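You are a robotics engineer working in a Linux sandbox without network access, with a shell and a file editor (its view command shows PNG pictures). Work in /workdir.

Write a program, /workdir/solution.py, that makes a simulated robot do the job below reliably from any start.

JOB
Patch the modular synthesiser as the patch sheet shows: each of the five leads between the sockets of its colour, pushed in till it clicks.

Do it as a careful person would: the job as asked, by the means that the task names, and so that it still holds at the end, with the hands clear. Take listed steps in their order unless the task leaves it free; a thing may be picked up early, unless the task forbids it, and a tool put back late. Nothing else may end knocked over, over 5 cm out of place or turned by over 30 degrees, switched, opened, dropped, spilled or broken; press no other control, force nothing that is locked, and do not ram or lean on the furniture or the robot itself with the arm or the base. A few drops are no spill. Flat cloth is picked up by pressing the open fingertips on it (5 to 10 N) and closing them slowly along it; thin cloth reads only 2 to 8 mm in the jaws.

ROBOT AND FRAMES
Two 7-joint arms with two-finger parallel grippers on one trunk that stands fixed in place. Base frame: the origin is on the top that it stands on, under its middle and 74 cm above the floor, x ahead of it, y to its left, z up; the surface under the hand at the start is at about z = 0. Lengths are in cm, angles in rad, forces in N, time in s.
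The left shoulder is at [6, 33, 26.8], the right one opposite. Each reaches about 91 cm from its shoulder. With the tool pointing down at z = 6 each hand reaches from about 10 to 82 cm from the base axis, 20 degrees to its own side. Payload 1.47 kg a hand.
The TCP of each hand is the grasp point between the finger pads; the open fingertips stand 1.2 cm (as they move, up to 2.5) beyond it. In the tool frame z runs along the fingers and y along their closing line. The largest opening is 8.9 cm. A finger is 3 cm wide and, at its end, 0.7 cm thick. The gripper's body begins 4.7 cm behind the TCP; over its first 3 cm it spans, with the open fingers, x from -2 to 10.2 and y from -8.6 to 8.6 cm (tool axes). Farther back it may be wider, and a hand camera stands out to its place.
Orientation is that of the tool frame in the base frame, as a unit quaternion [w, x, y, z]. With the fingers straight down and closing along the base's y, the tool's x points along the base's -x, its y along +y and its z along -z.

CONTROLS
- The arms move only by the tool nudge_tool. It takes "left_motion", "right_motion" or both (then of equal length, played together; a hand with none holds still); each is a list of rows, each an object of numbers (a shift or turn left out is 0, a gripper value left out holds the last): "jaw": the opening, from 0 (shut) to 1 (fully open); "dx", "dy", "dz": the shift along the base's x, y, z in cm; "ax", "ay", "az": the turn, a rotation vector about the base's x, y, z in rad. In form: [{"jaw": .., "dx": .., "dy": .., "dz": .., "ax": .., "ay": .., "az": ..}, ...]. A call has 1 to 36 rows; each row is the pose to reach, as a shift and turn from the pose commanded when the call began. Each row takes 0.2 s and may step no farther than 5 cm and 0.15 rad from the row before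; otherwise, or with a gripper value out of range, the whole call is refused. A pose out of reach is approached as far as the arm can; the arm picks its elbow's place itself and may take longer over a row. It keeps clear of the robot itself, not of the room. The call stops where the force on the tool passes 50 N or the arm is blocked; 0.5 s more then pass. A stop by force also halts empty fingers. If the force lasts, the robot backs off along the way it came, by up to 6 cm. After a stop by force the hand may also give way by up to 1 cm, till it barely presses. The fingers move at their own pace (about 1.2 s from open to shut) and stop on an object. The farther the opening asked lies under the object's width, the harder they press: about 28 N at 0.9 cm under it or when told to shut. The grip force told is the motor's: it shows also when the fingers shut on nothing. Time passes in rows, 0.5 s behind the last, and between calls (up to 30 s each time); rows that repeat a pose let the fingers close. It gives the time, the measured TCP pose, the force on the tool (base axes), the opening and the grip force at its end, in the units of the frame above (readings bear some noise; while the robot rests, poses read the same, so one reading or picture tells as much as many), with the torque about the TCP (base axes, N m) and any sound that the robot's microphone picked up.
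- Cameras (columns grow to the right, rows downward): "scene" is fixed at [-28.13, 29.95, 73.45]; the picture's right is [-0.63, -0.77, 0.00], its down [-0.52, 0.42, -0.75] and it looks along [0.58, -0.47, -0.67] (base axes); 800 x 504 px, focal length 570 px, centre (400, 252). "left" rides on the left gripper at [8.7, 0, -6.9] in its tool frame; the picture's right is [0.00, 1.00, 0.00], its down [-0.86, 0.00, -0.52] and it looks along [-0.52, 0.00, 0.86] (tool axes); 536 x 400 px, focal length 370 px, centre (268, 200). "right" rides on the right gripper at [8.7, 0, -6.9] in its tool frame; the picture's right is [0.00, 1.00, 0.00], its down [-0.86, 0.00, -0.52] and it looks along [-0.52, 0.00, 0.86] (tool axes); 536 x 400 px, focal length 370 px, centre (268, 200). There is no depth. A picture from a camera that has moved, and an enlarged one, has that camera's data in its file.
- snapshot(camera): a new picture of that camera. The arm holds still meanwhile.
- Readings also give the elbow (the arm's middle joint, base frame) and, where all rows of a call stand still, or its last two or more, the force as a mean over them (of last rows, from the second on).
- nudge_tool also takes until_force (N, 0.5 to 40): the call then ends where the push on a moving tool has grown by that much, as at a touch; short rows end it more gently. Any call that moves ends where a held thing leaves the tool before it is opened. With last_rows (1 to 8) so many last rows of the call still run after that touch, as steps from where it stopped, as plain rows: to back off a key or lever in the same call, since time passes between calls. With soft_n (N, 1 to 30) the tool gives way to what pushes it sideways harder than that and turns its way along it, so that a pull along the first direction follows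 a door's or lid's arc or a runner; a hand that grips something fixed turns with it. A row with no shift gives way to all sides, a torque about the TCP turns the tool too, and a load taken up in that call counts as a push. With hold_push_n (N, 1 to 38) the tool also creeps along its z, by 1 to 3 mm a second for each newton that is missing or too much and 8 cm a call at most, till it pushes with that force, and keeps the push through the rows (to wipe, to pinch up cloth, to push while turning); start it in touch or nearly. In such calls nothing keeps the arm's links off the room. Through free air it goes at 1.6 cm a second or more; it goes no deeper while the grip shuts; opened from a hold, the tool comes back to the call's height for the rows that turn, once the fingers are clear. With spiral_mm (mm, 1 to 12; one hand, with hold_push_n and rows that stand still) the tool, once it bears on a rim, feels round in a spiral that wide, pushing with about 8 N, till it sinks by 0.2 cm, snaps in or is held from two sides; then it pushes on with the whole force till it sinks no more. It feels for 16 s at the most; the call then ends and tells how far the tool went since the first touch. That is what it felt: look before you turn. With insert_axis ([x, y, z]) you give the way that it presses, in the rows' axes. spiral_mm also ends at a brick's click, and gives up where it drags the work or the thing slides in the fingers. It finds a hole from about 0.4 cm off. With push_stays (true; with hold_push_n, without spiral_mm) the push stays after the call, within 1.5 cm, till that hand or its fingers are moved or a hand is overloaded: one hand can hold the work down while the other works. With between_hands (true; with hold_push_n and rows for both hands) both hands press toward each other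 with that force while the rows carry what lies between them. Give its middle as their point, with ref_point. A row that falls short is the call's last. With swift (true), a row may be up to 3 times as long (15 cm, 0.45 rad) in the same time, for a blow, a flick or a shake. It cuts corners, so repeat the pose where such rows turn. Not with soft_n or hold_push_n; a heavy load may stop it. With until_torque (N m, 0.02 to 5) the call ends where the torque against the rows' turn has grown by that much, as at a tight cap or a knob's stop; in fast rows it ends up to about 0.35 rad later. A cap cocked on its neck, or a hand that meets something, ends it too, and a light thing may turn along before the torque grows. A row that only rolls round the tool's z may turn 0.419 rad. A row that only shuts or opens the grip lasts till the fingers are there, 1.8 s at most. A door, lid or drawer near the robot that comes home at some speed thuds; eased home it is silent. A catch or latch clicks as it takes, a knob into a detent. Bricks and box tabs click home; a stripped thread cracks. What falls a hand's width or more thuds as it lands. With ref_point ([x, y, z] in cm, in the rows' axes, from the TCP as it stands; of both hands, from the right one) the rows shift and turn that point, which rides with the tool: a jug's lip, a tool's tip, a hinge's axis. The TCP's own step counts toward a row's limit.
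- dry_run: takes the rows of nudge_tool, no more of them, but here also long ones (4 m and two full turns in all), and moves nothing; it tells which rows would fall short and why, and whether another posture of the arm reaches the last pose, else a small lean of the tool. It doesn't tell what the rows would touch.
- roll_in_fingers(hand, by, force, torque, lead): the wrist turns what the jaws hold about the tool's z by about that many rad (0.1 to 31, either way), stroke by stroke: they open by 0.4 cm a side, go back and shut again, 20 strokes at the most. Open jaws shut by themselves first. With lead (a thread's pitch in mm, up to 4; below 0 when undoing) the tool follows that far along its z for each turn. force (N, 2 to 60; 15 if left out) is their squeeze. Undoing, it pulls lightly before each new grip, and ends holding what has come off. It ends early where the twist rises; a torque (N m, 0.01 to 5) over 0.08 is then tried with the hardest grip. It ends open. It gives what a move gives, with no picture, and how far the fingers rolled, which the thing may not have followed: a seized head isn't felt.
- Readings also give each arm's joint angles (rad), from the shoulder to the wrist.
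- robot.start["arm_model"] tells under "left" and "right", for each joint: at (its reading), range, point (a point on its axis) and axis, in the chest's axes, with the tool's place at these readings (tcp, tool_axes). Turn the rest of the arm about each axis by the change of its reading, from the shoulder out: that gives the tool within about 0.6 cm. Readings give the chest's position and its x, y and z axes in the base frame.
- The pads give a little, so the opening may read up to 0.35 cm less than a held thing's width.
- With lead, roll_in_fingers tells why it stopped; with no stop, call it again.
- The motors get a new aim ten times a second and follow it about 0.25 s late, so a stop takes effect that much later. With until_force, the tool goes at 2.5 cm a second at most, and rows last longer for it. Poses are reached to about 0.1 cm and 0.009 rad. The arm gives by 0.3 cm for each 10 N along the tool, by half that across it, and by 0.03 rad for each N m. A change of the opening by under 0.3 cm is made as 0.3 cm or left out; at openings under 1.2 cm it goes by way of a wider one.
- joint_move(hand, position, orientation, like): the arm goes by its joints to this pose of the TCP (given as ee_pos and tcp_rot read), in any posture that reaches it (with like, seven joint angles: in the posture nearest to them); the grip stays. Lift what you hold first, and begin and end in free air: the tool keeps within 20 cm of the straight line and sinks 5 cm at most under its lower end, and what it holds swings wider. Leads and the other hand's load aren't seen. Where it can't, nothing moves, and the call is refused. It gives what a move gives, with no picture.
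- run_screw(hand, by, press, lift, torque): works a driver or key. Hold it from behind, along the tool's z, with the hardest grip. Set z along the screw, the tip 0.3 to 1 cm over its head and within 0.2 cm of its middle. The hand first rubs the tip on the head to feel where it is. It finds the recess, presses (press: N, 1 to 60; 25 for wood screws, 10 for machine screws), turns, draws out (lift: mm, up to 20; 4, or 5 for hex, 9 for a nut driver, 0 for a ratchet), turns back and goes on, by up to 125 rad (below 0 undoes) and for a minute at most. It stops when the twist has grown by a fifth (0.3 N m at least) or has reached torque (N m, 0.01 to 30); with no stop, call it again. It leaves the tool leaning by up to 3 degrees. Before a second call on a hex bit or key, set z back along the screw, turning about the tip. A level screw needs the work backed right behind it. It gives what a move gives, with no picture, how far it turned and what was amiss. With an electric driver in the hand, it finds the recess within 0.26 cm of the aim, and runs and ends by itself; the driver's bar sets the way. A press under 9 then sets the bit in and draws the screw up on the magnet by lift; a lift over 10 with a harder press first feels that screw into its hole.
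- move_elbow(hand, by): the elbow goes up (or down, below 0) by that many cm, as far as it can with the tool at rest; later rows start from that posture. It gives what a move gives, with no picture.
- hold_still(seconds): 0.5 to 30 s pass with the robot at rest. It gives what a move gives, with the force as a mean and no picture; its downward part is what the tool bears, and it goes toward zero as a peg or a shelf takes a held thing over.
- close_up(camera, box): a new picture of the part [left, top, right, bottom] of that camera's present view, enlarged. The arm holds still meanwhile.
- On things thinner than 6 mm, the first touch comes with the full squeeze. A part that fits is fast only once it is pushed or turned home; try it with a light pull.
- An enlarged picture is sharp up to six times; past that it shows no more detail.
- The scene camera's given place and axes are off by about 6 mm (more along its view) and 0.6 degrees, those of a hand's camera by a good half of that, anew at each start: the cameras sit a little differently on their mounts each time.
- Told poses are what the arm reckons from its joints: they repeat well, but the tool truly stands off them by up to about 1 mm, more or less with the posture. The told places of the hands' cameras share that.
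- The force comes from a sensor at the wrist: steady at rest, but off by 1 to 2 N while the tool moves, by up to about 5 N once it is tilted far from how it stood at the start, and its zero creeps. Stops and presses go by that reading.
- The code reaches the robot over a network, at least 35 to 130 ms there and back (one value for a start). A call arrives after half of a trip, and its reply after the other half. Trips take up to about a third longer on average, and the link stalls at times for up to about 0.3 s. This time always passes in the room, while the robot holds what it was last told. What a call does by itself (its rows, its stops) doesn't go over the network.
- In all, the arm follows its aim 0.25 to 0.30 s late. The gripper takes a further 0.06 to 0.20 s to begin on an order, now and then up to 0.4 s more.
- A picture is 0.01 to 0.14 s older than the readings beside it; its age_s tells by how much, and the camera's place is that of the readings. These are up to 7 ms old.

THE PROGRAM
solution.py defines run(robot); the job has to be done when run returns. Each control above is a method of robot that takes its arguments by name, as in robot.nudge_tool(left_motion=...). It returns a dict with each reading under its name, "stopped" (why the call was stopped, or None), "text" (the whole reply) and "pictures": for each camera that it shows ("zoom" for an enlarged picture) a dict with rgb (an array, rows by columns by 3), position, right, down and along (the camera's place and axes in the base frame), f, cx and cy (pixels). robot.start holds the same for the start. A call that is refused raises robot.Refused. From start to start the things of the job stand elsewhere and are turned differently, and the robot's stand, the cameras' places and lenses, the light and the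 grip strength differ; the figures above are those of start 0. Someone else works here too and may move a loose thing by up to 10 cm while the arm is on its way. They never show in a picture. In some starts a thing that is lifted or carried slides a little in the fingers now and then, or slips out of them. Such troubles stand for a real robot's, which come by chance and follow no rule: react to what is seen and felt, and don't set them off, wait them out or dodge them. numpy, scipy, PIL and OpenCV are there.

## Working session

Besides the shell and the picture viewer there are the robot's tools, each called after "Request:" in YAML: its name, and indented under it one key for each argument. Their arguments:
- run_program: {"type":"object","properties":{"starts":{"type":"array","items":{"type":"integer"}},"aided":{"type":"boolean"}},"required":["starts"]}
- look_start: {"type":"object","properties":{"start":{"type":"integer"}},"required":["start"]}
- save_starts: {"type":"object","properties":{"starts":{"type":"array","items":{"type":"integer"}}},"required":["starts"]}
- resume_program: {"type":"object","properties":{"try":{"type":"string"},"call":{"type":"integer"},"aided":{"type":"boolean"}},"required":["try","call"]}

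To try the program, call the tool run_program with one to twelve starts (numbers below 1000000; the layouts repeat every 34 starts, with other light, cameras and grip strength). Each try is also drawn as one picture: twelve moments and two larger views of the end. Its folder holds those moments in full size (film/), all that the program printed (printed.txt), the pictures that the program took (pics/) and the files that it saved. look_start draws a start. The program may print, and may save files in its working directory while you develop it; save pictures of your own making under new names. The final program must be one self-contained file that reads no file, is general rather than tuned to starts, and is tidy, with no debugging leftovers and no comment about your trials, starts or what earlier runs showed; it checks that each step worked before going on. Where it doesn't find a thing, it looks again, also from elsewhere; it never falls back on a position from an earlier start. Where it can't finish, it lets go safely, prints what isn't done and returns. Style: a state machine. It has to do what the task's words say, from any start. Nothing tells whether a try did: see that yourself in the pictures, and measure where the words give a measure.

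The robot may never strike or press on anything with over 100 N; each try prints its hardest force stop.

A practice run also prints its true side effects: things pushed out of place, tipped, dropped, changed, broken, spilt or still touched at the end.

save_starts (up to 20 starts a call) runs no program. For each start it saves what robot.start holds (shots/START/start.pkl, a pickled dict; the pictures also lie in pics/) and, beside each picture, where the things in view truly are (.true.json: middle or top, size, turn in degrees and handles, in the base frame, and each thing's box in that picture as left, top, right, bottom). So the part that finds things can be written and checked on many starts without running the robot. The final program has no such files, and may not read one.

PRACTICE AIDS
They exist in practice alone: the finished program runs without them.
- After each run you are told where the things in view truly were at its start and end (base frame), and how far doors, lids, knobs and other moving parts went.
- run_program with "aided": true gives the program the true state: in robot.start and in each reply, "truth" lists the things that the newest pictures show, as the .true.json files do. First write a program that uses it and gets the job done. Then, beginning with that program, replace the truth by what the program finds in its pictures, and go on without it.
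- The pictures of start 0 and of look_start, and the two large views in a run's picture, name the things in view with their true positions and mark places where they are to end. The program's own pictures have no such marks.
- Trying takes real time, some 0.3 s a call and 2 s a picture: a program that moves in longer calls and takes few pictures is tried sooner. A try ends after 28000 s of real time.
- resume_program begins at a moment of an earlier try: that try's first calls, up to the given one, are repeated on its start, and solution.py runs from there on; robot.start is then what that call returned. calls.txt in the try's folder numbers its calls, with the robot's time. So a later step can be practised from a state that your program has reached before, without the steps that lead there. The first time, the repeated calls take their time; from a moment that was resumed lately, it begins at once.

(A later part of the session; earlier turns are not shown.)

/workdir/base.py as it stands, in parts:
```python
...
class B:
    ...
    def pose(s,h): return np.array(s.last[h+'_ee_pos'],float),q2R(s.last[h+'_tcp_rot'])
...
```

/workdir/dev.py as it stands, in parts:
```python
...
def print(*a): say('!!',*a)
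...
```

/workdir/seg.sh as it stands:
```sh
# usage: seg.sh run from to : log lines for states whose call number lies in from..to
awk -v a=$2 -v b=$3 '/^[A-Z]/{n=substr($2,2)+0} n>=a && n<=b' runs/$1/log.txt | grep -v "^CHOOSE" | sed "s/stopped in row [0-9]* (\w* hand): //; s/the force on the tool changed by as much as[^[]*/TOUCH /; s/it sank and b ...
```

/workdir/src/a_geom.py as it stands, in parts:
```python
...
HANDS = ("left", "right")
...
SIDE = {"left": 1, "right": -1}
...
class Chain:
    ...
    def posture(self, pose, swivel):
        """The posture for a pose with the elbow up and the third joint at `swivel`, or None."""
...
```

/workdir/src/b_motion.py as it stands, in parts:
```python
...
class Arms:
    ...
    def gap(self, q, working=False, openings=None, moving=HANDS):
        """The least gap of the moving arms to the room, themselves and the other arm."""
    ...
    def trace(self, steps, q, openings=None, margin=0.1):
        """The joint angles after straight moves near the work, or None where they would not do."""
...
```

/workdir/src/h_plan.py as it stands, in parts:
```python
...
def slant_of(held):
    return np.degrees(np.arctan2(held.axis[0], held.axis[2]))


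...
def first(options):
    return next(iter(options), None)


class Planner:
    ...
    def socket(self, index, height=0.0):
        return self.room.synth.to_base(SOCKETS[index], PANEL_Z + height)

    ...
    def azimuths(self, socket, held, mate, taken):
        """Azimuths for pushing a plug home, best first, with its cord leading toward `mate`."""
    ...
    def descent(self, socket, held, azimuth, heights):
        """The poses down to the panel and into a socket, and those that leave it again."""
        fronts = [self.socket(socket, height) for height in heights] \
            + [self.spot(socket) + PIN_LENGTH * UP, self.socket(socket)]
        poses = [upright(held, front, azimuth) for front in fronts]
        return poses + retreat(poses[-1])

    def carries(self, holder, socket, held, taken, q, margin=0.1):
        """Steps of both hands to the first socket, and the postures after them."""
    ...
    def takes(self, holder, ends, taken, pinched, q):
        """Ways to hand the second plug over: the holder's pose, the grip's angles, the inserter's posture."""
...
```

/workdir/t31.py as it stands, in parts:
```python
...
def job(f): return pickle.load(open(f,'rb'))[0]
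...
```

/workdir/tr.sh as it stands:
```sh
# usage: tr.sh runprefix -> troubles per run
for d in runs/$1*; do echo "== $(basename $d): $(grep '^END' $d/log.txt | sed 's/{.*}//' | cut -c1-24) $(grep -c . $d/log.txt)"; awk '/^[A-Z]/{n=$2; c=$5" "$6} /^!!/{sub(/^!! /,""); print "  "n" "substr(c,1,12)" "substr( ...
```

Request:
run_program:
  starts: [70,72,79,80,92,93,99,100,95,84,76,87]
  aided: true

```text
start 70: the program ran to its end; ended at 1572 s after 861 calls; force stops 2, the hardest at 50 N; side effects: mini blue a is still touched; mini blue b is still touched; mini red lead is still touched; mini blue lead is still touched; picture: runs/035_start70/film.png
truly, at the start (base frame, cm): red mini lead middle [18.2, -12.5, 0.3]; red mini plug middle [8.9, -10.7, 0.6], turned -88.0 degrees; red mini plug middle [9.0, -14.9, 0.6], turned -89.0 degrees; yellow mini lead middle [26.3, 30.7, 0.3]; yellow mini plug middle [16.7, 30.1, 0.6], turned -68.0 degrees; yellow mini plug middle [18.3, 26.2, 0.6], turned -68.0 degrees; green mini lead middle [34.5, -25.5, 0.3]; blue mini lead middle [32.8, 36.9, 0.3]; blue mini plug middle [23.3, 36.9, 0.6], turned -77.0 degrees; blue mini plug middle [24.2, 32.8, 0.6], turned -77.0 degrees; white mini lead middle [23.9, 43.7, 0.3]; white mini plug middle [14.4, 43.7, 0.6], turned -77.0 degrees; patch sheet middle [39.3, -0.5, 14.7], turned -90.0 degrees; envelope knob middle [26.8, -0.7, 5.5], turned to 70.0 degrees (shut 0.0, open 300.0); filter knob middle [27.1, -5.7, 5.5], turned to 220.0 degrees (shut 0.0, open 300.0); oscillator knob middle [26.5, 4.3, 5.5], turned to 150.0 degrees (shut 0.0, open 300.0)
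truly, at the end (base frame, cm): red mini lead middle [20.6, 13.1, 8.2]; red mini plug middle [22.7, 12.3, 5.7], turned 136.0 degrees; red mini plug middle [21.8, 17.3, 5.7], turned 148.0 degrees; yellow mini lead middle [19.0, 6.6, 12.7]; yellow mini plug middle [23.6, 7.4, 5.8], turned 75.0 degrees; yellow mini plug middle [17.9, 11.5, 5.7], turned -173.0 degrees; green mini lead middle [23.8, 3.2, 11.2]; green mini plug middle [18.7, 6.5, 5.7], turned 167.0 degrees; green mini plug middle [25.3, -2.5, 5.7], turned 56.0 degrees; blue mini lead middle [15.5, 15.7, 21.2]; blue mini plug middle [17.0, 16.4, 5.7], turned -41.0 degrees; blue mini plug middle [16.9, 7.3, 31.2], turned 180.0 degrees; white mini lead middle [24.2, -2.6, 11.5]; white mini plug middle [20.5, -3.3, 5.8], turned 55.0 degrees; white mini plug middle [19.6, 1.6, 5.8], turned -108.0 degrees; clock knob middle [25.8, 17.9, 5.5], turned to 110.0 degrees (shut 0.0, open 300.0)
truly, parts that move: envelope knob turns from 0 (shut) to 300 (open) degrees: 70 at the start, 70 to 70 on the way, 70 at the end; filter knob turns from 0 (shut) to 300 (open) degrees: 220 at the start, 220 to 220 on the way, 220 at the end; oscillator knob turns from 0 (shut) to 300 (open) degrees: 150 at the start, 150 to 150 on the way, 150 at the end; noise knob turns from 0 (shut) to 300 (open) degrees: 0 at the start, 0 to 0 on the way, 0 at the end; sequencer knob turns from 0 (shut) to 300 (open) degrees: 190 at the start, 190 to 190 on the way, 190 at the end; clock knob turns from 0 (shut) to 300 (open) degrees: 110 at the start, 110 to 110 on the way, 110 at the end
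EXC

start 72: the program ran to its end; ended at 1424 s after 806 calls; force stops 0; side effects: mini red b is still touched; picture: runs/035_start72/film.png
truly, at the start (base frame, cm): red mini lead middle [18.1, -14.7, 0.3]; red mini plug middle [10.1, -9.6, 0.6], turned -109.0 degrees; red mini plug middle [8.7, -13.6, 0.6], turned -109.0 degrees; yellow mini lead middle [21.7, 21.7, 0.3]; yellow mini plug middle [13.4, 26.2, 0.6], turned -106.0 degrees; yellow mini plug middle [12.3, 22.2, 0.6], turned -106.0 degrees; green mini lead middle [26.8, -24.3, 0.3]; green mini plug middle [17.8, -21.2, 0.6], turned -96.0 degrees; green mini plug middle [17.4, -25.4, 0.6], turned -96.0 degrees; blue mini lead middle [29.9, 33.0, 0.3]; blue mini plug middle [20.6, 31.3, 0.6], turned -67.0 degrees; blue mini plug middle [22.2, 27.4, 0.6], turned -67.0 degrees; white mini lead middle [26.2, 41.0, 0.3]; white mini plug middle [18.4, 46.2, 0.6], turned -111.0 degrees; white mini plug middle [16.9, 42.3, 0.6], turned -111.0 degrees; patch sheet middle [42.6, -0.9, 14.7], turned -91.0 degrees
truly, at the end (base frame, cm): red mini lead middle [14.6, -11.9, 2.6]; red mini plug middle [8.2, -6.6, 0.7], turned -104.0 degrees; red mini plug middle [7.3, -9.4, 9.1], turned -112.0 degrees; yellow mini lead middle [23.7, -0.5, 14.8]; yellow mini plug middle [20.8, 1.6, 5.7], turned -179.0 degrees; yellow mini plug middle [25.4, -3.6, 5.7], turned 80.0 degrees; green mini lead middle [21.6, -8.8, 14.6]; green mini plug middle [20.5, -3.4, 5.7], turned 164.0 degrees; blue mini lead middle [22.2, -1.6, 13.8]; blue mini plug middle [25.2, -8.6, 5.7], turned 107.0 degrees; blue mini plug middle [21.1, 6.6, 5.7], turned -110.0 degrees; white mini lead middle [20.3, -11.3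, 14.9]; white mini plug middle [20.3, -8.4, 5.7], turned -154.0 degrees; white mini plug middle [20.0, -13.4, 5.7], turned 37.0 degrees; modular synthesiser middle [24.9, -6.1, 2.6], turned -93.0 degrees; envelope knob middle [29.2, -8.8, 5.5], turned to 70.0 degrees (shut 0.0, open 300.0)
truly, parts that move: noise knob turns from 0 (shut) to 300 (open) degrees: 0 at the start, 0 to 0 on the way, 0 at the end; oscillator knob turns from 0 (shut) to 300 (open) degrees: 150 at the start, 150 to 150 on the way, 150 at the end; envelope knob turns from 0 (shut) to 300 (open) degrees: 70 at the start, 70 to 70 on the way, 70 at the end; clock knob turns from 0 (shut) to 300 (open) degrees: 110 at the start, 110 to 110 on the way, 110 at the end; sequencer knob turns from 0 (shut) to 300 (open) degrees: 190 at the start, 190 to 190 on the way, 190 at the end; filter knob turns from 0 (shut) to 300 (open) degrees: 220 at the start, 220 to 220 on the way, 220 at the end
END 8 troubles 7

start 79: the program ran to its end; ended at 1178 s after 690 calls; force stops 0; side effects: none; picture: runs/035_start79/film.png
truly, at the start (base frame, cm): red mini lead middle [42.2, -34.6, 0.3]; red mini plug middle [32.5, -35.2, 0.6], turned -61.0 degrees; red mini plug middle [34.5, -38.9, 0.6], turned -61.0 degrees; yellow mini lead middle [19.1, 5.0, 0.3]; yellow mini plug middle [11.5, 10.6, 0.6], turned -113.0 degrees; yellow mini plug middle [9.8, 6.8, 0.6], turned -114.0 degrees; green mini lead middle [17.1, -44.3, 0.3]; green mini plug middle [7.6, -44.6, 0.6], turned -101.0 degrees; blue mini lead middle [29.1, 21.1, 0.3]; blue mini plug middle [20.0, 23.8, 0.6], turned -93.0 degrees; blue mini plug middle [19.7, 19.6, 0.6], turned -93.0 degrees; white mini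 lead middle [36.4, 29.4, 0.3]; white mini plug middle [29.6, 36.1, 0.6], turned -122.0 degrees; white mini plug middle [27.4, 32.5, 0.6], turned -122.0 degrees; patch sheet middle [42.9, -11.1, 14.7], turned -90.0 degrees; noise knob middle [31.9, -21.2, 5.5], turned to 0.0 degrees (shut 0.0, open 300.0)
truly, at the end (base frame, cm): red mini lead middle [26.8, -3.4, 14.7]; red mini plug middle [25.8, -0.7, 5.7], turned -154.0 degrees; red mini plug middle [26.2, -5.7, 5.7], turned 46.0 degrees; yellow mini lead middle [22.1, -10.8, 11.1]; yellow mini plug middle [26.6, -10.7, 5.7], turned 73.0 degrees; yellow mini plug middle [21.3, -6.1, 5.7], turned 157.0 degrees; green mini lead middle [25.5, -15.2, 14.5]; green mini plug middle [21.7, -11.1, 5.7], turned -153.0 degrees; green mini plug middle [27.4, -20.7, 5.7], turned 73.0 degrees; blue mini lead middle [21.6, -9.3, 12.7]; blue mini plug middle [27.0, -15.7, 5.7], turned 66.0 degrees; blue mini plug middle [21.0, -1.1, 5.7], turned -158.0 degrees; white mini lead middle [24.0, -18.8, 11.8]; white mini plug middle [22.1, -16.1, 5.7], turned -111.0 degrees; white mini plug middle [22.5, -21.1, 5.7], turned 60.0 degrees; noise knob middle [31.8, -25.4, 5.5], turned to 0.0 degrees (shut 0.0, open 300.0)
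truly, parts that move: noise knob turns from 0 (shut) to 300 (open) degrees: 0 at the start, 0 to 0 on the way, 0 at the end; filter knob turns from 0 (shut) to 300 (open) degrees: 220 at the start, 220 to 220 on the way, 220 at the end; oscillator knob turns from 0 (shut) to 300 (open) degrees: 150 at the start, 150 to 150 on the way, 150 at the end; envelope knob turns from 0 (shut) to 300 (open) degrees: 70 at the start, 70 to 70 on the way, 70 at the end; sequencer knob turns from 0 (shut) to 300 (open) degrees: 190 at the start, 190 to 190 on the way, 190 at the end; clock knob turns from 0 (shut) to 300 (open) degrees: 110 at the start, 110 to 110 on the way, 110 at the end
END 10 troubles 1

start 80: the program ran to its end; ended at 1452 s after 819 calls; force stops 0; side effects: mini blue b is still touched; picture: runs/035_start80/film.png
truly, at the start (base frame, cm): red mini lead middle [18.4, -4.4, 0.3]; red mini plug middle [9.3, -6.8, 0.6], turned -63.0 degrees; red mini plug middle [11.2, -10.5, 0.6], turned -63.0 degrees; yellow mini lead middle [41.2, 33.8, 0.3]; yellow mini plug middle [32.2, 36.5, 0.6], turned -94.0 degrees; yellow mini plug middle [31.8, 32.6, 0.6], turned -96.0 degrees; green mini lead middle [21.3, -23.4, 0.3]; green mini plug middle [12.0, -21.8, 0.6], turned -87.0 degrees; green mini plug middle [12.2, -26.0, 0.6], turned -87.0 degrees; blue mini lead middle [29.4, 37.5, 0.3]; blue mini plug middle [23.1, 39.6, 0.6], turned -130.0 degrees; white mini lead middle [22.4, 57.9, 0.3]; white mini plug middle [13.3, 55.1, 0.6], turned -60.0 degrees; white mini plug middle [15.4, 51.4, 0.6], turned -60.0 degrees; patch sheet middle [43.4, 9.0, 14.7], turned -90.0 degrees; envelope knob middle [28.7, 7.7, 5.5], turned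 to 70.0 degrees (shut 0.0, open 300.0)
truly, at the end (base frame, cm): red mini lead middle [23.0, 20.9, 12.7]; red mini plug middle [27.4, 23.1, 5.7], turned -78.0 degrees; red mini plug middle [26.5, 18.2, 5.7], turned 85.0 degrees; yellow mini lead middle [23.0, 15.2, 14.8]; yellow mini plug middle [25.6, 13.3, 5.7], turned 85.0 degrees; yellow mini plug middle [21.7, 19.1, 5.7], turned -154.0 degrees; green mini lead middle [21.3, 8.9, 14.5]; green mini plug middle [23.9, 3.4, 5.7], turned 40.0 degrees; green mini plug middle [20.8, 14.1, 5.7], turned 144.0 degrees; blue mini lead middle [25.0, -3.1, 39.1]; blue mini plug middle [26.3, -3.8, 30.1], turned -16.0 degrees; blue mini plug middle [22.0, -9.8, 49.9], turned -180.0 degrees; white mini lead middle [19.0, 6.4, 14.9]; white mini plug middle [19.1, 4.3, 5.7], turned 27.0 degrees; white mini plug middle [19.9, 9.2, 5.7], turned -170.0 degrees; noise knob middle [26.9, -2.2, 5.5], turned to 0.0 degrees (shut 0.0, open 300.0)
truly, parts that move: envelope knob turns from 0 (shut) to 300 (open) degrees: 70 at the start, 70 to 70 on the way, 70 at the end; noise knob turns from 0 (shut) to 300 (open) degrees: 0 at the start, 0 to 0 on the way, 0 at the end; clock knob turns from 0 (shut) to 300 (open) degrees: 110 at the start, 110 to 110 on the way, 110 at the end; filter knob turns from 0 (shut) to 300 (open) degrees: 220 at the start, 220 to 220 on the way, 220 at the end; oscillator knob turns from 0 (shut) to 300 (open) degrees: 150 at the start, 150 to 150 on the way, 150 at the end; sequencer knob turns from 0 (shut) to 300 (open) degrees: 190 at the start, 190 to 190 on the way, 190 at the end
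END 8 troubles 7

start 92: the program ran to its end; ended at 1106 s after 666 calls; force stops 0; side effects: none; picture: runs/035_start92/film.png
truly, at the start (base frame, cm): red mini lead middle [35.3, -45.0, 0.3]; red mini plug middle [27.0, -45.1, 0.6], turned -66.0 degrees; red mini plug middle [28.7, -49.0, 0.6], turned -66.0 degrees; green mini lead middle [15.7, -42.1, 0.3]; green mini plug middle [6.9, -45.6, 0.6], turned -56.0 degrees; green mini plug middle [9.3, -49.1, 0.6], turned -56.0 degrees; blue mini lead middle [24.1, 14.3, 0.3]; white mini lead middle [23.9, 28.4, 0.3]; clock knob middle [29.2, -10.6, 5.5], turned to 110.0 degrees (shut 0.0, open 300.0); teal diffuser block middle [16.3, -83.4, 3.8], turned -93.0 degrees; sequencer knob middle [29.4, -15.6, 5.5], turned to 190.0 degrees (shut 0.0, open 300.0); patch sheet middle [43.8, -25.5, 14.7], turned -89.0 degrees; orange diffuser block middle [8.8, -83.4, 2.5], turned -97.0 degrees; brown diffuser block middle [23.8, -83.4, 5.0], turned -91.0 degrees; orange diffuser block middle [1.3, -83.4, 2.5], turned -93.0 degrees; oscillator knob middle [29.6, -20.6, 5.5], turned to 150.0 degrees (shut 0.0, open 300.0)
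truly, at the end (base frame, cm): red mini lead middle [26.1, -8.4, 13.5]; red mini plug middle [25.2, -6.7, 5.7], turned -154.0 degrees; red mini plug middle [25.4, -11.7, 5.7], turned 75.0 degrees; yellow mini lead middle [24.5, -12.4, 10.5]; yellow mini plug middle [20.5, -11.9, 5.7], turned -110.0 degrees; yellow mini plug middle [25.6, -16.7, 5.7], turned 63.0 degrees; green mini lead middle [21.1, -23.0, 13.8]; green mini plug middle [26.0, -26.7, 5.7], turned 64.0 degrees; green mini plug middle [20.7, -16.9, 5.7], turned -160.0 degrees; blue mini lead middle [24.3, -13.8, 13.6]; blue mini plug middle [20.3, -6.9, 5.7], turned -158.0 degrees; blue mini plug middle [25.8, -21.7, 5.7], turned 80.0 degrees; white mini lead middle [19.8, -25.0, 14.7]; white mini plug middle [21.1, -26.9, 5.7], turned 88.0 degrees; white mini plug middle [20.9, -21.9, 5.7], turned -157.0 degrees; noise knob middle [30.2, -31.5, 5.5], turned to 0.0 degrees (shut 0.0, open 300.0)
truly, parts that move: clock knob turns from 0 (shut) to 300 (open) degrees: 110 at the start, 110 to 110 on the way, 110 at the end; sequencer knob turns from 0 (shut) to 300 (open) degrees: 190 at the start, 190 to 190 on the way, 190 at the end; oscillator knob turns from 0 (shut) to 300 (open) degrees: 150 at the start, 150 to 150 on the way, 150 at the end; noise knob turns from 0 (shut) to 300 (open) degrees: 0 at the start, 0 to 0 on the way, 0 at the end; filter knob turns from 0 (shut) to 300 (open) degrees: 220 at the start, 220 to 220 on the way, 220 at the end; envelope knob turns from 0 (shut) to 300 (open) degrees: 70 at the start, 70 to 70 on the way, 70 at the end
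END 10 troubles 0

start 93: the program ran to its end; ended at 1155 s after 684 calls; force stops 0; side effects: none; picture: runs/035_start93/film.png
truly, at the start (base frame, cm): red mini lead middle [30.2, -22.0, 0.3]; yellow mini lead middle [39.8, 23.6, 0.3]; yellow mini plug middle [30.4, 24.0, 0.6], turned -81.0 degrees; yellow mini plug middle [31.1, 19.8, 0.6], turned -78.0 degrees; blue mini lead middle [33.0, 36.6, 0.3]; blue mini plug middle [24.1, 33.2, 0.6], turned -56.0 degrees; blue mini plug middle [26.5, 29.8, 0.6], turned -56.0 degrees; white mini lead middle [43.1, 44.6, 0.3]; white mini plug middle [33.7, 45.8, 0.6], turned -83.0 degrees; white mini plug middle [34.1, 41.7, 0.6], turned -85.0 degrees; patch sheet middle [43.6, -0.1, 14.7], turned -91.0 degrees; filter knob middle [28.4, -8.8, 5.5], turned to 220.0 degrees (shut 0.0, open 300.0); envelope knob middle [27.7, -3.8, 5.5], turned to 70.0 degrees (shut 0.0, open 300.0); noise knob middle [29.1, -13.7, 5.5], turned to 0.0 degrees (shut 0.0, open 300.0); oscillator knob middle [26.9, 1.1, 5.5], turned to 150.0 degrees (shut 0.0, open 300.0); sequencer knob middle [26.2, 6.1, 5.5], turned to 190.0 degrees (shut 0.0, open 300.0)
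truly, at the end (base frame, cm): red mini lead middle [18.1, 11.9, 10.9]; red mini plug middle [21.3, 13.2, 5.7], turned 167.0 degrees; red mini plug middle [22.0, 8.2, 5.7], turned 84.0 degrees; yellow mini lead middle [20.8, 6.1, 14.8]; yellow mini plug middle [17.2, 7.5, 5.7], turned -85.0 degrees; yellow mini plug middle [22.8, 3.3, 5.7], turned 59.0 degrees; green mini lead middle [19.0, -0.7, 13.9]; green mini plug middle [24.2, -6.6, 5.7], turned 88.0 degrees; green mini plug middle [17.9, 2.5, 5.7], turned 142.0 degrees; blue mini lead middle [21.7, 6.0, 9.6]; blue mini plug middle [16.5, 12.5, 5.7], turned -145.0 degrees; blue mini plug middle [23.5, -1.7, 5.7], turned 55.0 degrees; white mini plug middle [18.6, -2.4, 5.7], turned -152.0 degrees; brown diffuser block middle [23.8, -63.4, 5.0], turned -91.0 degrees; teal diffuser block middle [16.3, -63.4, 3.8], turned -93.0 degrees; teal diffuser block middle [16.3, -71.2, 3.8], turned -86.0 degrees
truly, parts that move: filter knob turns from 0 (shut) to 300 (open) degrees: 220 at the start, 220 to 220 on the way, 220 at the end; envelope knob turns from 0 (shut) to 300 (open) degrees: 70 at the start, 70 to 70 on the way, 70 at the end; noise knob turns from 0 (shut) to 300 (open) degrees: 0 at the start, 0 to 0 on the way, 0 at the end; oscillator knob turns from 0 (shut) to 300 (open) degrees: 150 at the start, 150 to 150 on the way, 150 at the end; sequencer knob turns from 0 (shut) to 300 (open) degrees: 190 at the start, 190 to 190 on the way, 190 at the end; clock knob turns from 0 (shut) to 300 (open) degrees: 110 at the start, 110 to 110 on the way, 110 at the end
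END 10 troubles 2

start 99: the program ran to its end; ended at 334 s after 184 calls; force stops 0; side effects: mini white a is still touched; mini white b is still touched; picture: runs/035_start99/film.png
truly, at the start (base frame, cm): red mini lead middle [28.6, -31.4, 0.3]; red mini plug middle [19.1, -31.5, 0.6], turned -77.0 degrees; red mini plug middle [20.1, -35.5, 0.6], turned -77.0 degrees; yellow mini lead middle [28.5, 6.8, 0.3]; yellow mini plug middle [21.6, 13.2, 0.6], turned -120.0 degrees; yellow mini plug middle [19.5, 9.6, 0.6], turned -120.0 degrees; green mini lead middle [42.5, -39.5, 0.3]; green mini plug middle [33.1, -40.6, 0.6], turned -70.0 degrees; green mini plug middle [34.5, -44.6, 0.6], turned -71.0 degrees; blue mini lead middle [20.0, 23.9, 0.3]; blue mini plug middle [10.7, 25.7, 0.6], turned -88.0 degrees; blue mini plug middle [10.8, 21.5, 0.6], turned -88.0 degrees; white mini lead middle [37.0, 31.6, 0.3]; white mini plug middle [28.8, 36.4, 0.6], turned -108.0 degrees; white mini plug middle [27.5, 32.4, 0.6], turned -108.0 degrees; patch sheet middle [43.9, -10.5, 14.7], turned -88.0 degrees
truly, at the end (base frame, cm): red mini lead middle [28.6, -31.4, 0.3]; red mini plug middle [19.1, -31.4, 0.6], turned -77.0 degrees; yellow mini lead middle [28.5, 6.8, 0.3]; yellow mini plug middle [21.6, 13.2, 0.6], turned -120.0 degrees; yellow mini plug middle [19.5, 9.6, 0.6], turned -120.0 degrees; green mini lead middle [42.5, -39.5, 0.3]; green mini plug middle [33.1, -40.6, 0.6], turned -70.0 degrees; green mini plug middle [34.5, -44.6, 0.6], turned -71.0 degrees; blue mini lead middle [20.0, 23.9, 0.3]; blue mini plug middle [10.7, 25.7, 0.6], turned -88.0 degrees; blue mini plug middle [10.8, 21.5, 0.6], turned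 -88.0 degrees; white mini lead middle [21.3, 0.3, 38.5]; white mini plug middle [22.0, -1.5, 22.5], turned 0.0 degrees; white mini plug middle [27.5, 5.6, 49.5], turned 136.0 degrees; clock knob middle [29.2, -2.0, 5.5], turned to 110.0 degrees (shut 0.0, open 300.0); modular synthesiser middle [23.1, -13.7, 2.6], turned -98.0 degrees
truly, parts that move: noise knob turns from 0 (shut) to 300 (open) degrees: 0 at the start, 0 to 0 on the way, 0 at the end; envelope knob turns from 0 (shut) to 300 (open) degrees: 70 at the start, 70 to 70 on the way, 70 at the end; oscillator knob turns from 0 (shut) to 300 (open) degrees: 150 at the start, 150 to 150 on the way, 150 at the end; sequencer knob turns from 0 (shut) to 300 (open) degrees: 190 at the start, 190 to 190 on the way, 190 at the end; clock knob turns from 0 (shut) to 300 (open) degrees: 110 at the start, 110 to 110 on the way, 110 at the end
END 0 troubles 7

start 100: the program ran to its end; ended at 1509 s after 807 calls; force stops 0; side effects: mini red b is still touched; picture: runs/035_start100/film.png
truly, at the start (base frame, cm): red mini lead middle [27.5, -29.5, 0.3]; red mini plug middle [18.0, -30.0, 0.6], turned -74.0 degrees; red mini plug middle [19.2, -34.1, 0.6], turned -74.0 degrees; yellow mini lead middle [18.1, 4.2, 0.3]; yellow mini plug middle [10.8, 10.2, 0.6], turned -117.0 degrees; yellow mini plug middle [8.9, 6.5, 0.6], turned -117.0 degrees; green mini lead middle [33.0, -37.9, 0.3]; green mini plug middle [23.9, -40.4, 0.6], turned -61.0 degrees; green mini plug middle [25.9, -44.1, 0.6], turned -61.0 degrees; blue mini lead middle [17.5, 22.0, 0.3]; blue mini plug middle [8.1, 20.7, 0.6], turned -69.0 degrees; blue mini plug middle [9.6, 16.8, 0.6], turned -69.0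 degrees; white mini lead middle [35.2, 32.7, 0.3]; white mini plug middle [25.8, 34.3, 0.6], turned -87.0 degrees; white mini plug middle [26.1, 30.1, 0.6], turned -87.0 degrees; patch sheet middle [43.4, -11.0, 14.7], turned -90.0 degrees
truly, at the end (base frame, cm): red mini lead middle [32.2, -26.7, 0.3]; red mini plug middle [22.8, -29.0, 0.6], turned -54.0 degrees; red mini plug middle [30.3, -37.6, 1.5], turned -42.0 degrees; yellow mini lead middle [21.6, 6.5, 0.3]; yellow mini plug middle [19.2, 15.3, 0.6], turned -98.0 degrees; yellow mini plug middle [9.7, 6.1, 0.6], turned -102.0 degrees; green mini lead middle [22.2, -9.5, 14.6]; green mini plug middle [25.1, -14.4, 5.7], turned 44.0 degrees; green mini plug middle [21.4, -3.9, 5.7], turned -158.0 degrees; blue mini lead middle [22.7, -3.2, 10.5]; blue mini plug middle [25.7, -9.4, 5.7], turned 118.0 degrees; blue mini plug middle [22.5, 6.0, 5.7], turned -146.0 degrees; white mini lead middle [22.0, -12.4, 12.3]; white mini plug middle [20.8, -8.9, 5.7], turned -161.0 degrees; white mini plug middle [20.3, -13.9, 5.7], turned 75.0 degrees; noise knob middle [28.6, -19.8, 5.5], turned to 0.0 degrees (shut 0.0, open 300.0)
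truly, parts that move: noise knob turns from 0 (shut) to 300 (open) degrees: 0 at the start, 0 to 0 on the way, 0 at the end; envelope knob turns from 0 (shut) to 300 (open) degrees: 70 at the start, 70 to 70.1 on the way, 70.1 at the end; oscillator knob turns from 0 (shut) to 300 (open) degrees: 150 at the start, 150 to 150 on the way, 150 at the end; sequencer knob turns from 0 (shut) to 300 (open) degrees: 190 at the start, 190 to 190 on the way, 190 at the end; clock knob turns from 0 (shut) to 300 (open) degrees: 110 at the start, 110 to 110 on the way, 110 at the end; filter knob turns from 0 (shut) to 300 (open) degrees: 220 at the start, 220 to 220 on the way, 220 at the end
END 6 troubles 7

start 95: the program ran to its end; ended at 934 s after 587 calls; force stops 0; side effects: none; picture: runs/035_start95/film.png
truly, at the start (base frame, cm): red mini lead middle [36.9, -21.2, 0.3]; red mini plug middle [30.6, -14.1, 0.6], turned -125.0 degrees; red mini plug middle [28.2, -17.6, 0.6], turned -125.0 degrees; yellow mini lead middle [38.0, 36.4, 0.3]; yellow mini plug middle [28.5, 36.2, 0.6], turned -76.0 degrees; yellow mini plug middle [29.5, 32.2, 0.6], turned -77.0 degrees; green mini lead middle [22.1, -20.0, 0.3]; green mini plug middle [13.8, -23.8, 0.6], turned -53.0 degrees; green mini plug middle [16.3, -27.1, 0.6], turned -53.0 degrees; blue mini lead middle [26.7, 29.9, 0.3]; blue mini plug middle [17.6, 32.6, 0.6], turned -120.0 degrees; white mini lead middle [39.6, 57.2, 0.3]; white mini plug middle [30.3, 55.9, 0.6], turned -69.0 degrees; white mini plug middle [31.8, 51.9, 0.6], turned -69.0 degrees; patch sheet middle [43.4, 9.0, 14.7], turned -90.0 degrees; envelope knob middle [26.3, 4.6, 5.5], turned to 70.0 degrees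 (shut 0.0, open 300.0)
truly, at the end (base frame, cm): red mini lead middle [25.7, 19.1, 12.5]; red mini plug middle [27.5, 20.1, 5.7], turned 178.0 degrees; red mini plug middle [25.8, 15.4, 5.7], turned 57.0 degrees; yellow mini lead middle [23.3, 13.4, 14.8]; yellow mini plug middle [21.2, 17.0, 5.7], turned -144.0 degrees; yellow mini plug middle [24.1, 10.7, 5.7], turned 38.0 degrees; green mini lead middle [22.5, 6.4, 8.7]; green mini plug middle [19.5, 12.3, 5.7], turned 163.0 degrees; green mini plug middle [20.8, 1.2, 5.7], turned 28.0 degrees; blue mini lead middle [21.5, 13.7, 14.0]; blue mini plug middle [22.5, 6.0, 5.7], turned 96.0 degrees; blue mini plug middle [22.8, 21.7, 5.7], turned 144.0 degrees; white mini lead middle [16.5, 4.9, 14.9]; white mini plug middle [16.2, 2.9, 5.7], turned 42.0 degrees; white mini plug middle [17.9, 7.6, 5.7], turned 179.0 degrees; brown diffuser block middle [23.8, -53.4, 5.0], turned -91.0 degrees
truly, parts that move: envelope knob turns from 0 (shut) to 300 (open) degrees: 70 at the start, 70 to 70 on the way, 70 at the end; noise knob turns from 0 (shut) to 300 (open) degrees: 0 at the start, 0 to 0 on the way, 0 at the end; filter knob turns from 0 (shut) to 300 (open) degrees: 220 at the start, 220 to 220 on the way, 220 at the end; oscillator knob turns from 0 (shut) to 300 (open) degrees: 150 at the start, 150 to 150 on the way, 150 at the end; sequencer knob turns from 0 (shut) to 300 (open) degrees: 190 at the start, 190 to 190 on the way, 190 at the end; clock knob turns from 0 (shut) to 300 (open) degrees: 110 at the start, 110 to 110 on the way, 110 at the end
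END 10 troubles 1

start 84: the program ran to its end; ended at 1201 s after 723 calls; force stops 0; side effects: none; picture: runs/035_start84/film.png
truly, at the start (base frame, cm): red mini lead middle [31.8, -26.9, 0.3]; red mini plug middle [23.4, -23.1, 0.6], turned -108.0 degrees; red mini plug middle [22.1, -27.1, 0.6], turned -108.0 degrees; yellow mini lead middle [19.4, 21.5, 0.3]; green mini lead middle [41.8, -29.6, 0.3]; green mini plug middle [32.5, -31.7, 0.6], turned -65.0 degrees; green mini plug middle [34.3, -35.5, 0.6], turned -65.0 degrees; blue mini lead middle [29.9, 25.5, 0.3]; white mini lead middle [29.5, 37.5, 0.3]; patch sheet middle [43.4, -1.0, 14.7], turned -90.0 degrees; clock knob middle [24.0, 10.8, 5.5], turned to 110.0 degrees (shut 0.0, open 300.0); filter knob middle [29.4, -8.4, 5.5], turned to 220.0 degrees (shut 0.0, open 300.0); noise knob middle [30.8, -13.2, 5.5], turned to 0.0 degrees (shut 0.0, open 300.0); envelope knob middle [28.1, -3.6, 5.5], turned to 70.0 degrees (shut 0.0, open 300.0); sequencer knob middle [25.3, 6.0, 5.5], turned to 190.0 degrees (shut 0.0, open 300.0); oscillator knob middle [26.7, 1.2, 5.5], turned to 150.0 degrees (shut 0.0, open 300.0)
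truly, at the end (base frame, cm): red mini lead middle [17.3, 5.7, 10.4]; red mini plug middle [20.1, 9.7, 5.7], turned 157.0 degrees; yellow mini lead middle [20.3, 2.8, 14.8]; yellow mini plug middle [16.8, 3.6, 5.8], turned -36.0 degrees; yellow mini plug middle [22.9, 0.1, 5.7], turned 35.0 degrees; green mini lead middle [19.9, -6.1, 14.4]; green mini plug middle [25.5, -9.5, 6.0], turned 70.0 degrees; blue mini lead middle [21.4, 3.4, 13.2]; blue mini plug middle [15.4, 8.4, 5.7], turned -68.0 degrees; blue mini plug middle [24.2, -4.7, 5.7], turned 73.0 degrees; white mini lead middle [23.2, -9.0, 9.0]; brown diffuser block middle [23.8, -63.4, 5.0], turned -91.0 degrees; teal diffuser block middle [16.3, -63.4, 3.8], turned -93.0 degrees; brown diffuser block middle [23.8, -71.2, 5.0], turned -93.0 degrees; teal diffuser block middle [16.3, -71.2, 3.8], turned -86.0 degrees; orange diffuser block middle [8.8, -63.4, 2.5], turned -97.0 degrees
truly, parts that move: clock knob turns from 0 (shut) to 300 (open) degrees: 110 at the start, 110 to 110 on the way, 110 at the end; filter knob turns from 0 (shut) to 300 (open) degrees: 220 at the start, 220 to 220 on the way, 220 at the end; noise knob turns from 0 (shut) to 300 (open) degrees: 0 at the start, 0 to 0 on the way, 0 at the end; envelope knob turns from 0 (shut) to 300 (open) degrees: 70 at the start, 70 to 70 on the way, 70 at the end; sequencer knob turns from 0 (shut) to 300 (open) degrees: 190 at the start, 190 to 190 on the way, 190 at the end; oscillator knob turns from 0 (shut) to 300 (open) degrees: 150 at the start, 150 to 150 on the way, 150 at the end
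END 10 troubles 1

start 76: the program ran to its end; ended at 1107 s after 682 calls; force stops 0; side effects: none; picture: runs/035_start76/film.png
truly, at the start (base frame, cm): red mini lead middle [26.5, -30.4, 0.3]; red mini plug middle [17.3, -28.0, 0.6], turned -92.0 degrees; red mini plug middle [17.2, -32.2, 0.6], turned -92.0 degrees; yellow mini lead middle [35.1, 21.9, 0.3]; yellow mini plug middle [26.5, 18.1, 0.6], turned -53.0 degrees; yellow mini plug middle [29.0, 14.7, 0.6], turned -53.0 degrees; green mini lead middle [24.1, -38.6, 0.3]; blue mini lead middle [37.6, 26.4, 0.4]; blue mini plug middle [28.8, 30.4, 0.6], turned -102.0 degrees; blue mini plug middle [28.3, 25.4, 0.6], turned -97.0 degrees; white mini lead middle [35.8, 46.4, 0.3]; white mini plug middle [27.0, 42.7, 0.6], turned -54.0 degrees; white mini plug middle [29.5, 39.3, 0.6], turned -54.0 degrees; patch sheet middle [39.5, -8.8, 14.7], turned -90.0 degrees; envelope knob middle [22.6, -7.7, 5.5], turned to 70.0 degrees (shut 0.0, open 300.0); modular synthesiser middle [18.0, -5.6, 2.6], turned -85.0 degrees
truly, at the end (base frame, cm): red mini lead middle [13.7, 3.2, 8.6]; red mini plug middle [17.8, 1.9, 5.7], turned 131.0 degrees; red mini plug middle [17.5, 6.9, 5.7], turned 151.0 degrees; yellow mini lead middle [16.6, 0.3, 14.6]; yellow mini plug middle [13.0, 1.5, 5.7], turned -88.0 degrees; green mini lead middle [17.2, -7.9, 9.8]; green mini plug middle [13.4, -3.5, 5.7], turned -174.0 degrees; green mini plug middle [19.0, -13.0, 5.7], turned 106.0 degrees; blue mini lead middle [18.0, 0.7, 9.6]; white mini lead middle [14.6, -11.7, 14.4]; white mini plug middle [14.2, -13.4, 5.7], turned 133.0 degrees; white mini plug middle [13.8, -8.4, 5.7],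 turned -122.0 degrees; brown diffuser block middle [18.8, -68.4, 5.0], turned -91.0 degrees; teal diffuser block middle [11.3, -68.4, 3.8], turned -93.0 degrees; brown diffuser block middle [18.8, -76.2, 5.0], turned -93.0 degrees
truly, parts that move: envelope knob turns from 0 (shut) to 300 (open) degrees: 70 at the start, 70 to 70 on the way, 70 at the end; oscillator knob turns from 0 (shut) to 300 (open) degrees: 150 at the start, 150 to 150 on the way, 150 at the end; filter knob turns from 0 (shut) to 300 (open) degrees: 220 at the start, 220 to 220 on the way, 220 at the end; noise knob turns from 0 (shut) to 300 (open) degrees: 0 at the start, 0 to 0 on the way, 0 at the end; sequencer knob turns from 0 (shut) to 300 (open) degrees: 190 at the start, 190 to 190 on the way, 190 at the end; clock knob turns from 0 (shut) to 300 (open) degrees: 110 at the start, 110 to 110 on the way, 110 at the end
END 10 troubles 5

start 87: the program ran to its end; ended at 1183 s after 632 calls; force stops 0; side effects: none; picture: runs/035_start87/film.png
truly, at the start (base frame, cm): red mini lead middle [39.2, -21.5, 0.3]; red mini plug middle [31.7, -15.7, 0.6], turned -115.0 degrees; red mini plug middle [29.9, -19.4, 0.6], turned -115.0 degrees; yellow mini lead middle [28.0, 30.8, 0.3]; yellow mini plug middle [19.6, 35.1, 0.6], turned -104.0 degrees; yellow mini plug middle [18.5, 31.0, 0.6], turned -104.0 degrees; green mini lead middle [19.4, -24.4, 0.3]; green mini plug middle [11.7, -18.8, 0.6], turned -114.0 degrees; green mini plug middle [10.1, -22.6, 0.6], turned -114.0 degrees; blue mini lead middle [36.1, 45.1, 0.3]; blue mini plug middle [26.9, 42.6, 0.6], turned -62.0 degrees; blue mini plug middle [28.9, 38.9, 0.6], turned -62.0 degrees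; white mini lead middle [39.1, 53.8, 0.3]; white mini plug middle [29.6, 54.2, 0.6], turned -80.0 degrees; white mini plug middle [30.4, 50.1, 0.6], turned -80.0 degrees; patch sheet middle [43.5, 7.8, 14.7], turned -87.0 degrees
truly, at the end (base frame, cm): red mini lead middle [23.5, 17.3, 14.1]; red mini plug middle [24.9, 22.1, 5.7], turned 159.0 degrees; red mini plug middle [24.3, 17.1, 5.8], turned 75.0 degrees; yellow mini lead middle [19.6, 13.5, 14.2]; yellow mini plug middle [23.7, 12.2, 5.7], turned 120.0 degrees; yellow mini plug middle [19.5, 17.7, 5.7], turned 124.0 degrees; green mini lead middle [18.9, 7.5, 14.3]; green mini plug middle [22.5, 2.3, 5.7], turned 45.0 degrees; green mini plug middle [18.9, 12.8, 5.7], turned 136.0 degrees; blue mini lead middle [22.7, 15.0, 13.5]; blue mini plug middle [20.1, 22.7, 5.7], turned 153.0 degrees; blue mini plug middle [23.1, 7.2, 5.7], turned 73.0 degrees; white mini lead middle [17.1, 5.0, 14.9]; white mini plug middle [17.7, 2.8, 5.7], turned 38.0 degrees; white mini plug middle [18.3, 7.8, 5.7], turned -167.0 degrees; brown diffuser block middle [23.8, -53.4, 5.0], turned -91.0 degrees
truly, parts that move: noise knob turns from 0 (shut) to 300 (open) degrees: 0 at the start, 0 to 0 on the way, 0 at the end; clock knob turns from 0 (shut) to 300 (open) degrees: 110 at the start, 110 to 110 on the way, 110 at the end; oscillator knob turns from 0 (shut) to 300 (open) degrees: 150 at the start, 150 to 150 on the way, 150 at the end; filter knob turns from 0 (shut) to 300 (open) degrees: 220 at the start, 220 to 220 on the way, 220 at the end; envelope knob turns from 0 (shut) to 300 (open) degrees: 70 at the start, 70 to 70 on the way, 70 at the end; sequencer knob turns from 0 (shut) to 300 (open)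 degrees: 190 at the start, 190 to 190 on the way, 190 at the end
END 10 troubles 1
```

```bash
cd /workdir; bash tr.sh 035
```

```text
== 035_start100: END 6  1508.7 2685.17781 179
  #209 yellow right PICK: the yellow lead is caught
  #338 red right PICK: the red lead is caught
  #369 red right FREE: stopped in row 19 (left hand): the held thing left the tool; the commanded
  #434 blue right PICK: there is no way to lift the lead
  #672 yellow right PICK: the yellow lead is caught
  #727 yellow right PICK: the yellow lead is caught
  #793 red right PICK: the red lead is caught
== 035_start70:  228
  #163 white left TAKE: the white plug has turned in the fingers
  #339 yellow left CLEAR: the left hand fell short
  #366 yellow left FREE: stopped (right hand): the force on the tool passed its limit at 50 N (the 
  #389 yellow left FREE: stopped (right hand): the force on the tool passed its limit at 50 N (the 
  #620 blue left CLEAR: the left hand does not hold the blue plug
  #730 red right TAKE: the red plug has turned in the fingers
== 035_start72: END 8  1423.5 2501.51249 195
  #618 red left PUT_BACK: the red lead is caught
  #650 red left CHOOSE: the red lead is out of reach
  #670 red left CHOOSE: the red lead is out of reach
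  #690 red left CHOOSE: the red lead is out of reach
  #710 red left CHOOSE: the red lead is out of reach
  #744 red right CLEAR: the red lead is caught
  #803 red left PUT_BACK: the red lead is caught
== 035_start76: END 10  1106.5 2404.8415 157
  #82 white left INSERT_FIRST: there is no way to the socket
  #86 white left INSERT_FIRST: there is no way to the socket
  #90 white left INSERT_FIRST: there is no way to the socket
  #100 white left CATCH: the white plug does not hang in view
  #404 red right TAKE: the red plug has turned in the fingers
  #676 yellow left All five leads are patched.
== 035_start79: END 10  1177.8 2427.3005 162
  #184 yellow right PICK: the yellow lead is caught
  #683 green right All five leads are patched.
== 035_start80: END 8  1451.4 2786.49085 187
  #358 red right PICK: the red lead is caught
  #391 red right PICK: the red lead is caught
  #518 blue left TAKE: the blue plug has turned in the fingers
  #574 blue left The blue lead has come out.
  #623 red right CATCH: the left hand does not hold the red plug
  #728 blue right PICK: the right hand does not hold the blue plug
  #772 blue right CATCH: the blue plug does not hang in view
  #799 blue right CATCH: the blue plug does not hang in view
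== 035_start84: END 10  1201.3 2541.0147 164
  #327 yellow right CHOOSE: the yellow lead is out of reach
  #717 blue left All five leads are patched.
== 035_start87: END 10  1183.2 2494.2562 143
  #331 yellow right TAKE: the yellow plug has turned in the fingers
  #626 blue right All five leads are patched.
== 035_start92: END 10  1106.3 2308.3151 146
  #658 blue right All five leads are patched.
== 035_start93: END 10  1155.1 2441.8580 158
  #205 green right CATCH: the green plug hangs awry
  #278 green right TAKE: the green plug has turned in the fingers
  #678 yellow left All five leads are patched.
== 035_start95: END 10  934.3 2077.98954 131
  #306 yellow left TAKE: the yellow plug has turned in the fingers
  #580 blue left All five leads are patched.
== 035_start99: END 0  333.1 665.4370448 50
  #119 white left INSERT_FIRST: there is no way to the socket
  #123 white left INSERT_FIRST: there is no way to the socket
  #127 white left INSERT_FIRST: there is no way to the socket
  #151 white left INSERT_FIRST: there is no way to the socket
  #155 white left INSERT_FIRST: there is no way to the socket
  #159 white left INSERT_FIRST: there is no way to the socket
  #183 white left INSERT_FIRST: there is no way to the socket
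```

```bash
cd /workdir && cat > t76.py <<'EOF'
from t31 import *
for f in('runs/035_start99/job119.pk','runs/035_start99/job151.pk','runs/035_start76/job082.pk'):
    j=job(f); a=j.arms; P=j.plan; s=j.ends[0]
    print(f,'slant %.1f'%slant_of(j.held),j.held.front,{h:a.pose[h].round(0) for h in HANDS},a.q[j.inserter],j.room.synth.origin,j.room.synth.yaw)
    C=list(P.carries(j.holder,s,j.held,j.seated,a.q)); print('  carries',len(C),[bool(first(P.takes(j.holder,j.ends,j.seated,j.pinched,q))) for _,q in C])
    for az in P.azimuths(s,j.held,P.socket(s)+(0,SIDE[j.holder],0),j.seated):
        poses=P.descent(s,j.held,az,(18,8)); o=[]
        q=a.q[j.inserter]
        for k in range(len(poses)):
            r=a.trace([{j.inserter:p} for p in poses[:k+1]],{j.inserter:a.q[j.inserter]},{j.inserter:2.6})
            if not r: break
        qq=a.chain[j.inserter].posture(poses[k],0)
        print('   az %.0f fails at'%az,None if r else k, None if qq is None else ('gap %.1f'%a.gap({j.inserter:qq},True,{j.inserter:2.6}),qq))
EOF
python t76.py; bash seg.sh 035_start99 0 130 170 | grep -v "PRESS\|standing\|snap" | head -30
```

```text
runs/035_start99/job119.pk slant 24.0 [-0.09 -0.    3.43] {'left': array([ 22.,  10.,  52., 450.,  -0.,   0.]), 'right': array([  23.,   -4.,   25., -448.,   24.,   -4.])} [ 0.76 -0.79  0.16  2.74  0.45  0.85  2.22] [ 22.82 -13.79   0.  ] -8.410534156155412
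  carries 0 []
   az -90 fails at 1 None
   az -110 fails at 0 None
   az -70 fails at 1 None
   az -130 fails at 0 None
   az -50 fails at 1 None
   az -145 fails at 0 None
   az -35 fails at 2 None
   az -160 fails at 0 ('gap -0.2', array([ 1.54, -1.64,  0.  ,  2.93, -0.39,  1.69, -2.03]))
   az -20 fails at 2 None
runs/035_start99/job151.pk slant 26.3 [0.09 0.   3.47] {'left': array([ 29.,   7.,  52., 405.,  -0.,   0.]), 'right': array([  21.,   -3.,   25., -468.,   27.,   -5.])} [ 0.78 -0.91  0.32  2.84  0.41  0.72  2.7 ] [ 22.82 -13.79   0.  ] -8.410534156155412
  carries 0 []
   az -90 fails at 1 None
   az -110 fails at 0 None
   az -70 fails at 1 None
   az -130 fails at 0 None
   az -50 fails at 1 None
   az -145 fails at 0 None
   az -35 fails at 2 None
   az -160 fails at 0 ('gap -0.6', array([ 1.68, -1.67,  0.  ,  2.93, -0.45,  1.74, -1.92]))
   az -20 fails at 2 None
runs/035_start76/job082.pk slant 24.3 [ 0.04 -0.    3.46] {'left': array([ 22.,  18.,  52., 450.,  -0.,   0.]), 'right': array([  22.,    5.,   26., -449.,   27.,   -2.])} [ 0.95 -0.52  0.13  2.59  0.42  0.66  2.36] [17.87 -5.59  0.  ] 4.213330492124633
  carries 0 []
   az -90 fails at 1 None
   az -110 fails at 1 None
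   az -70 fails at 1 None
   az -130 fails at 0 None
   az -50 fails at 1 None
   az -145 fails at 0 ('gap 3.9', array([ 1.65, -1.4 ,  0.  ,  2.91, -0.37,  1.42, -2.09]))
   az -35 fails at 2 None
   az -160 fails at 0 ('gap 6.7', array([ 1.73, -1.25,  0.  ,  2.84, -0.42,  1.47, -1.73]))
   az -20 fails at 2 None
SURVEY #0 t=0 None left 
   [ 24.44 -11.5    0.  ] -8.467877790197713 set() {'red': [([19.0, -36.0],), ([18.0, -32.0],)], 'yellow': [([21.0, 14.0],), ([19.0, 10.0],)], 'green': [([34.0, -45.0],),
FREE #48 t=91 None left 
   snag ['yellow'] 2.8
   #56 TOUCH 'left', [26.74, 3.78, 7.31], [-0.6, 0.3, 0.4], 2.6)] 
   #58 TOUCH 'right', [21.56, -26.73, 7.65], [-0.3, -0.1, -0.1], 2.6)] 
   CARRY [-1.3  -2.25  0.  ] {'left': array([ 26.8,   3.9,   7.3, 351.6,   0. ,  -0.1]), 'right': array([  21.6,  -26.7,    7.7, -368.5,   19. ,    0. ])}
      (array([25.24,  1.62,  7.32]), array([-4.1, -4.3, -6.8])) (array([ 20.11, -29.01,   7.7 ]), array([-2.6,  1.4, -9.9]))
SEARCH #65 t=137 None left 
   [ 22.82 -13.79   0.  ] -8.410534156155412 set() {'red': [([19.0, -36.0],), ([18.0, -32.0],)], 'yellow': [([21.0, 14.0],), ([19.0, 10.0],)], 'green': [([34.0, -45.0],),
PICK #76 t=156 white left ['pin', (16, -8)]
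   #79 refine_lying 1.04 [27.86 36.57  0.57] [-0.95  0.31 -0.01] err [-0.08 -0.11 -0.02] tilt 89/90
CLEAR #80 t=164 white left ['barrel', (0, -25)]
   #83 refine_lying 1.01 [26.57 32.57  0.6 ] [-0.95  0.31  0.02] err [-0.08 -0.1  -0.02] tilt 91/90
PICK #93 t=193 white left ['pin', (0, 0)]
   #96 refine_lying 0.95 [31.03 41.53  0.62] [-0.92  0.39 -0.  ] err [-0.04 -0.12  0.02] tilt 90/87
CATCH #103 t=226 white left 
   #113 plug_in_air 0.66 [23.09 -2.08 22.13] [ 0.06  0.05 -1.  ] err [-0.07 -0.03  0.02] tilt 4/4
   #115 plug_in_air 0.68 [23.11 -2.16 22.09] [ 0.06  0.   -1.  ] err [-0.05 -0.06 -0.02] tilt 3/4
INSERT_FIRST #119 t=251 white left 
!! INSERT_FIRST: there is no way to the socket
RECOVER #120 t=251 white left 
INSERT_FIRST #123 t=254 white left 
!! INSERT_FIRST: there is no way to the socket
RECOVER #124 t=254 white left 
INSERT_FIRST #127 t=256 white left 
!! INSERT_FIRST: there is no way to the socket
RECOVER #128 t=256 white left 
END 0 {} 333.1 665.4370448589325
```

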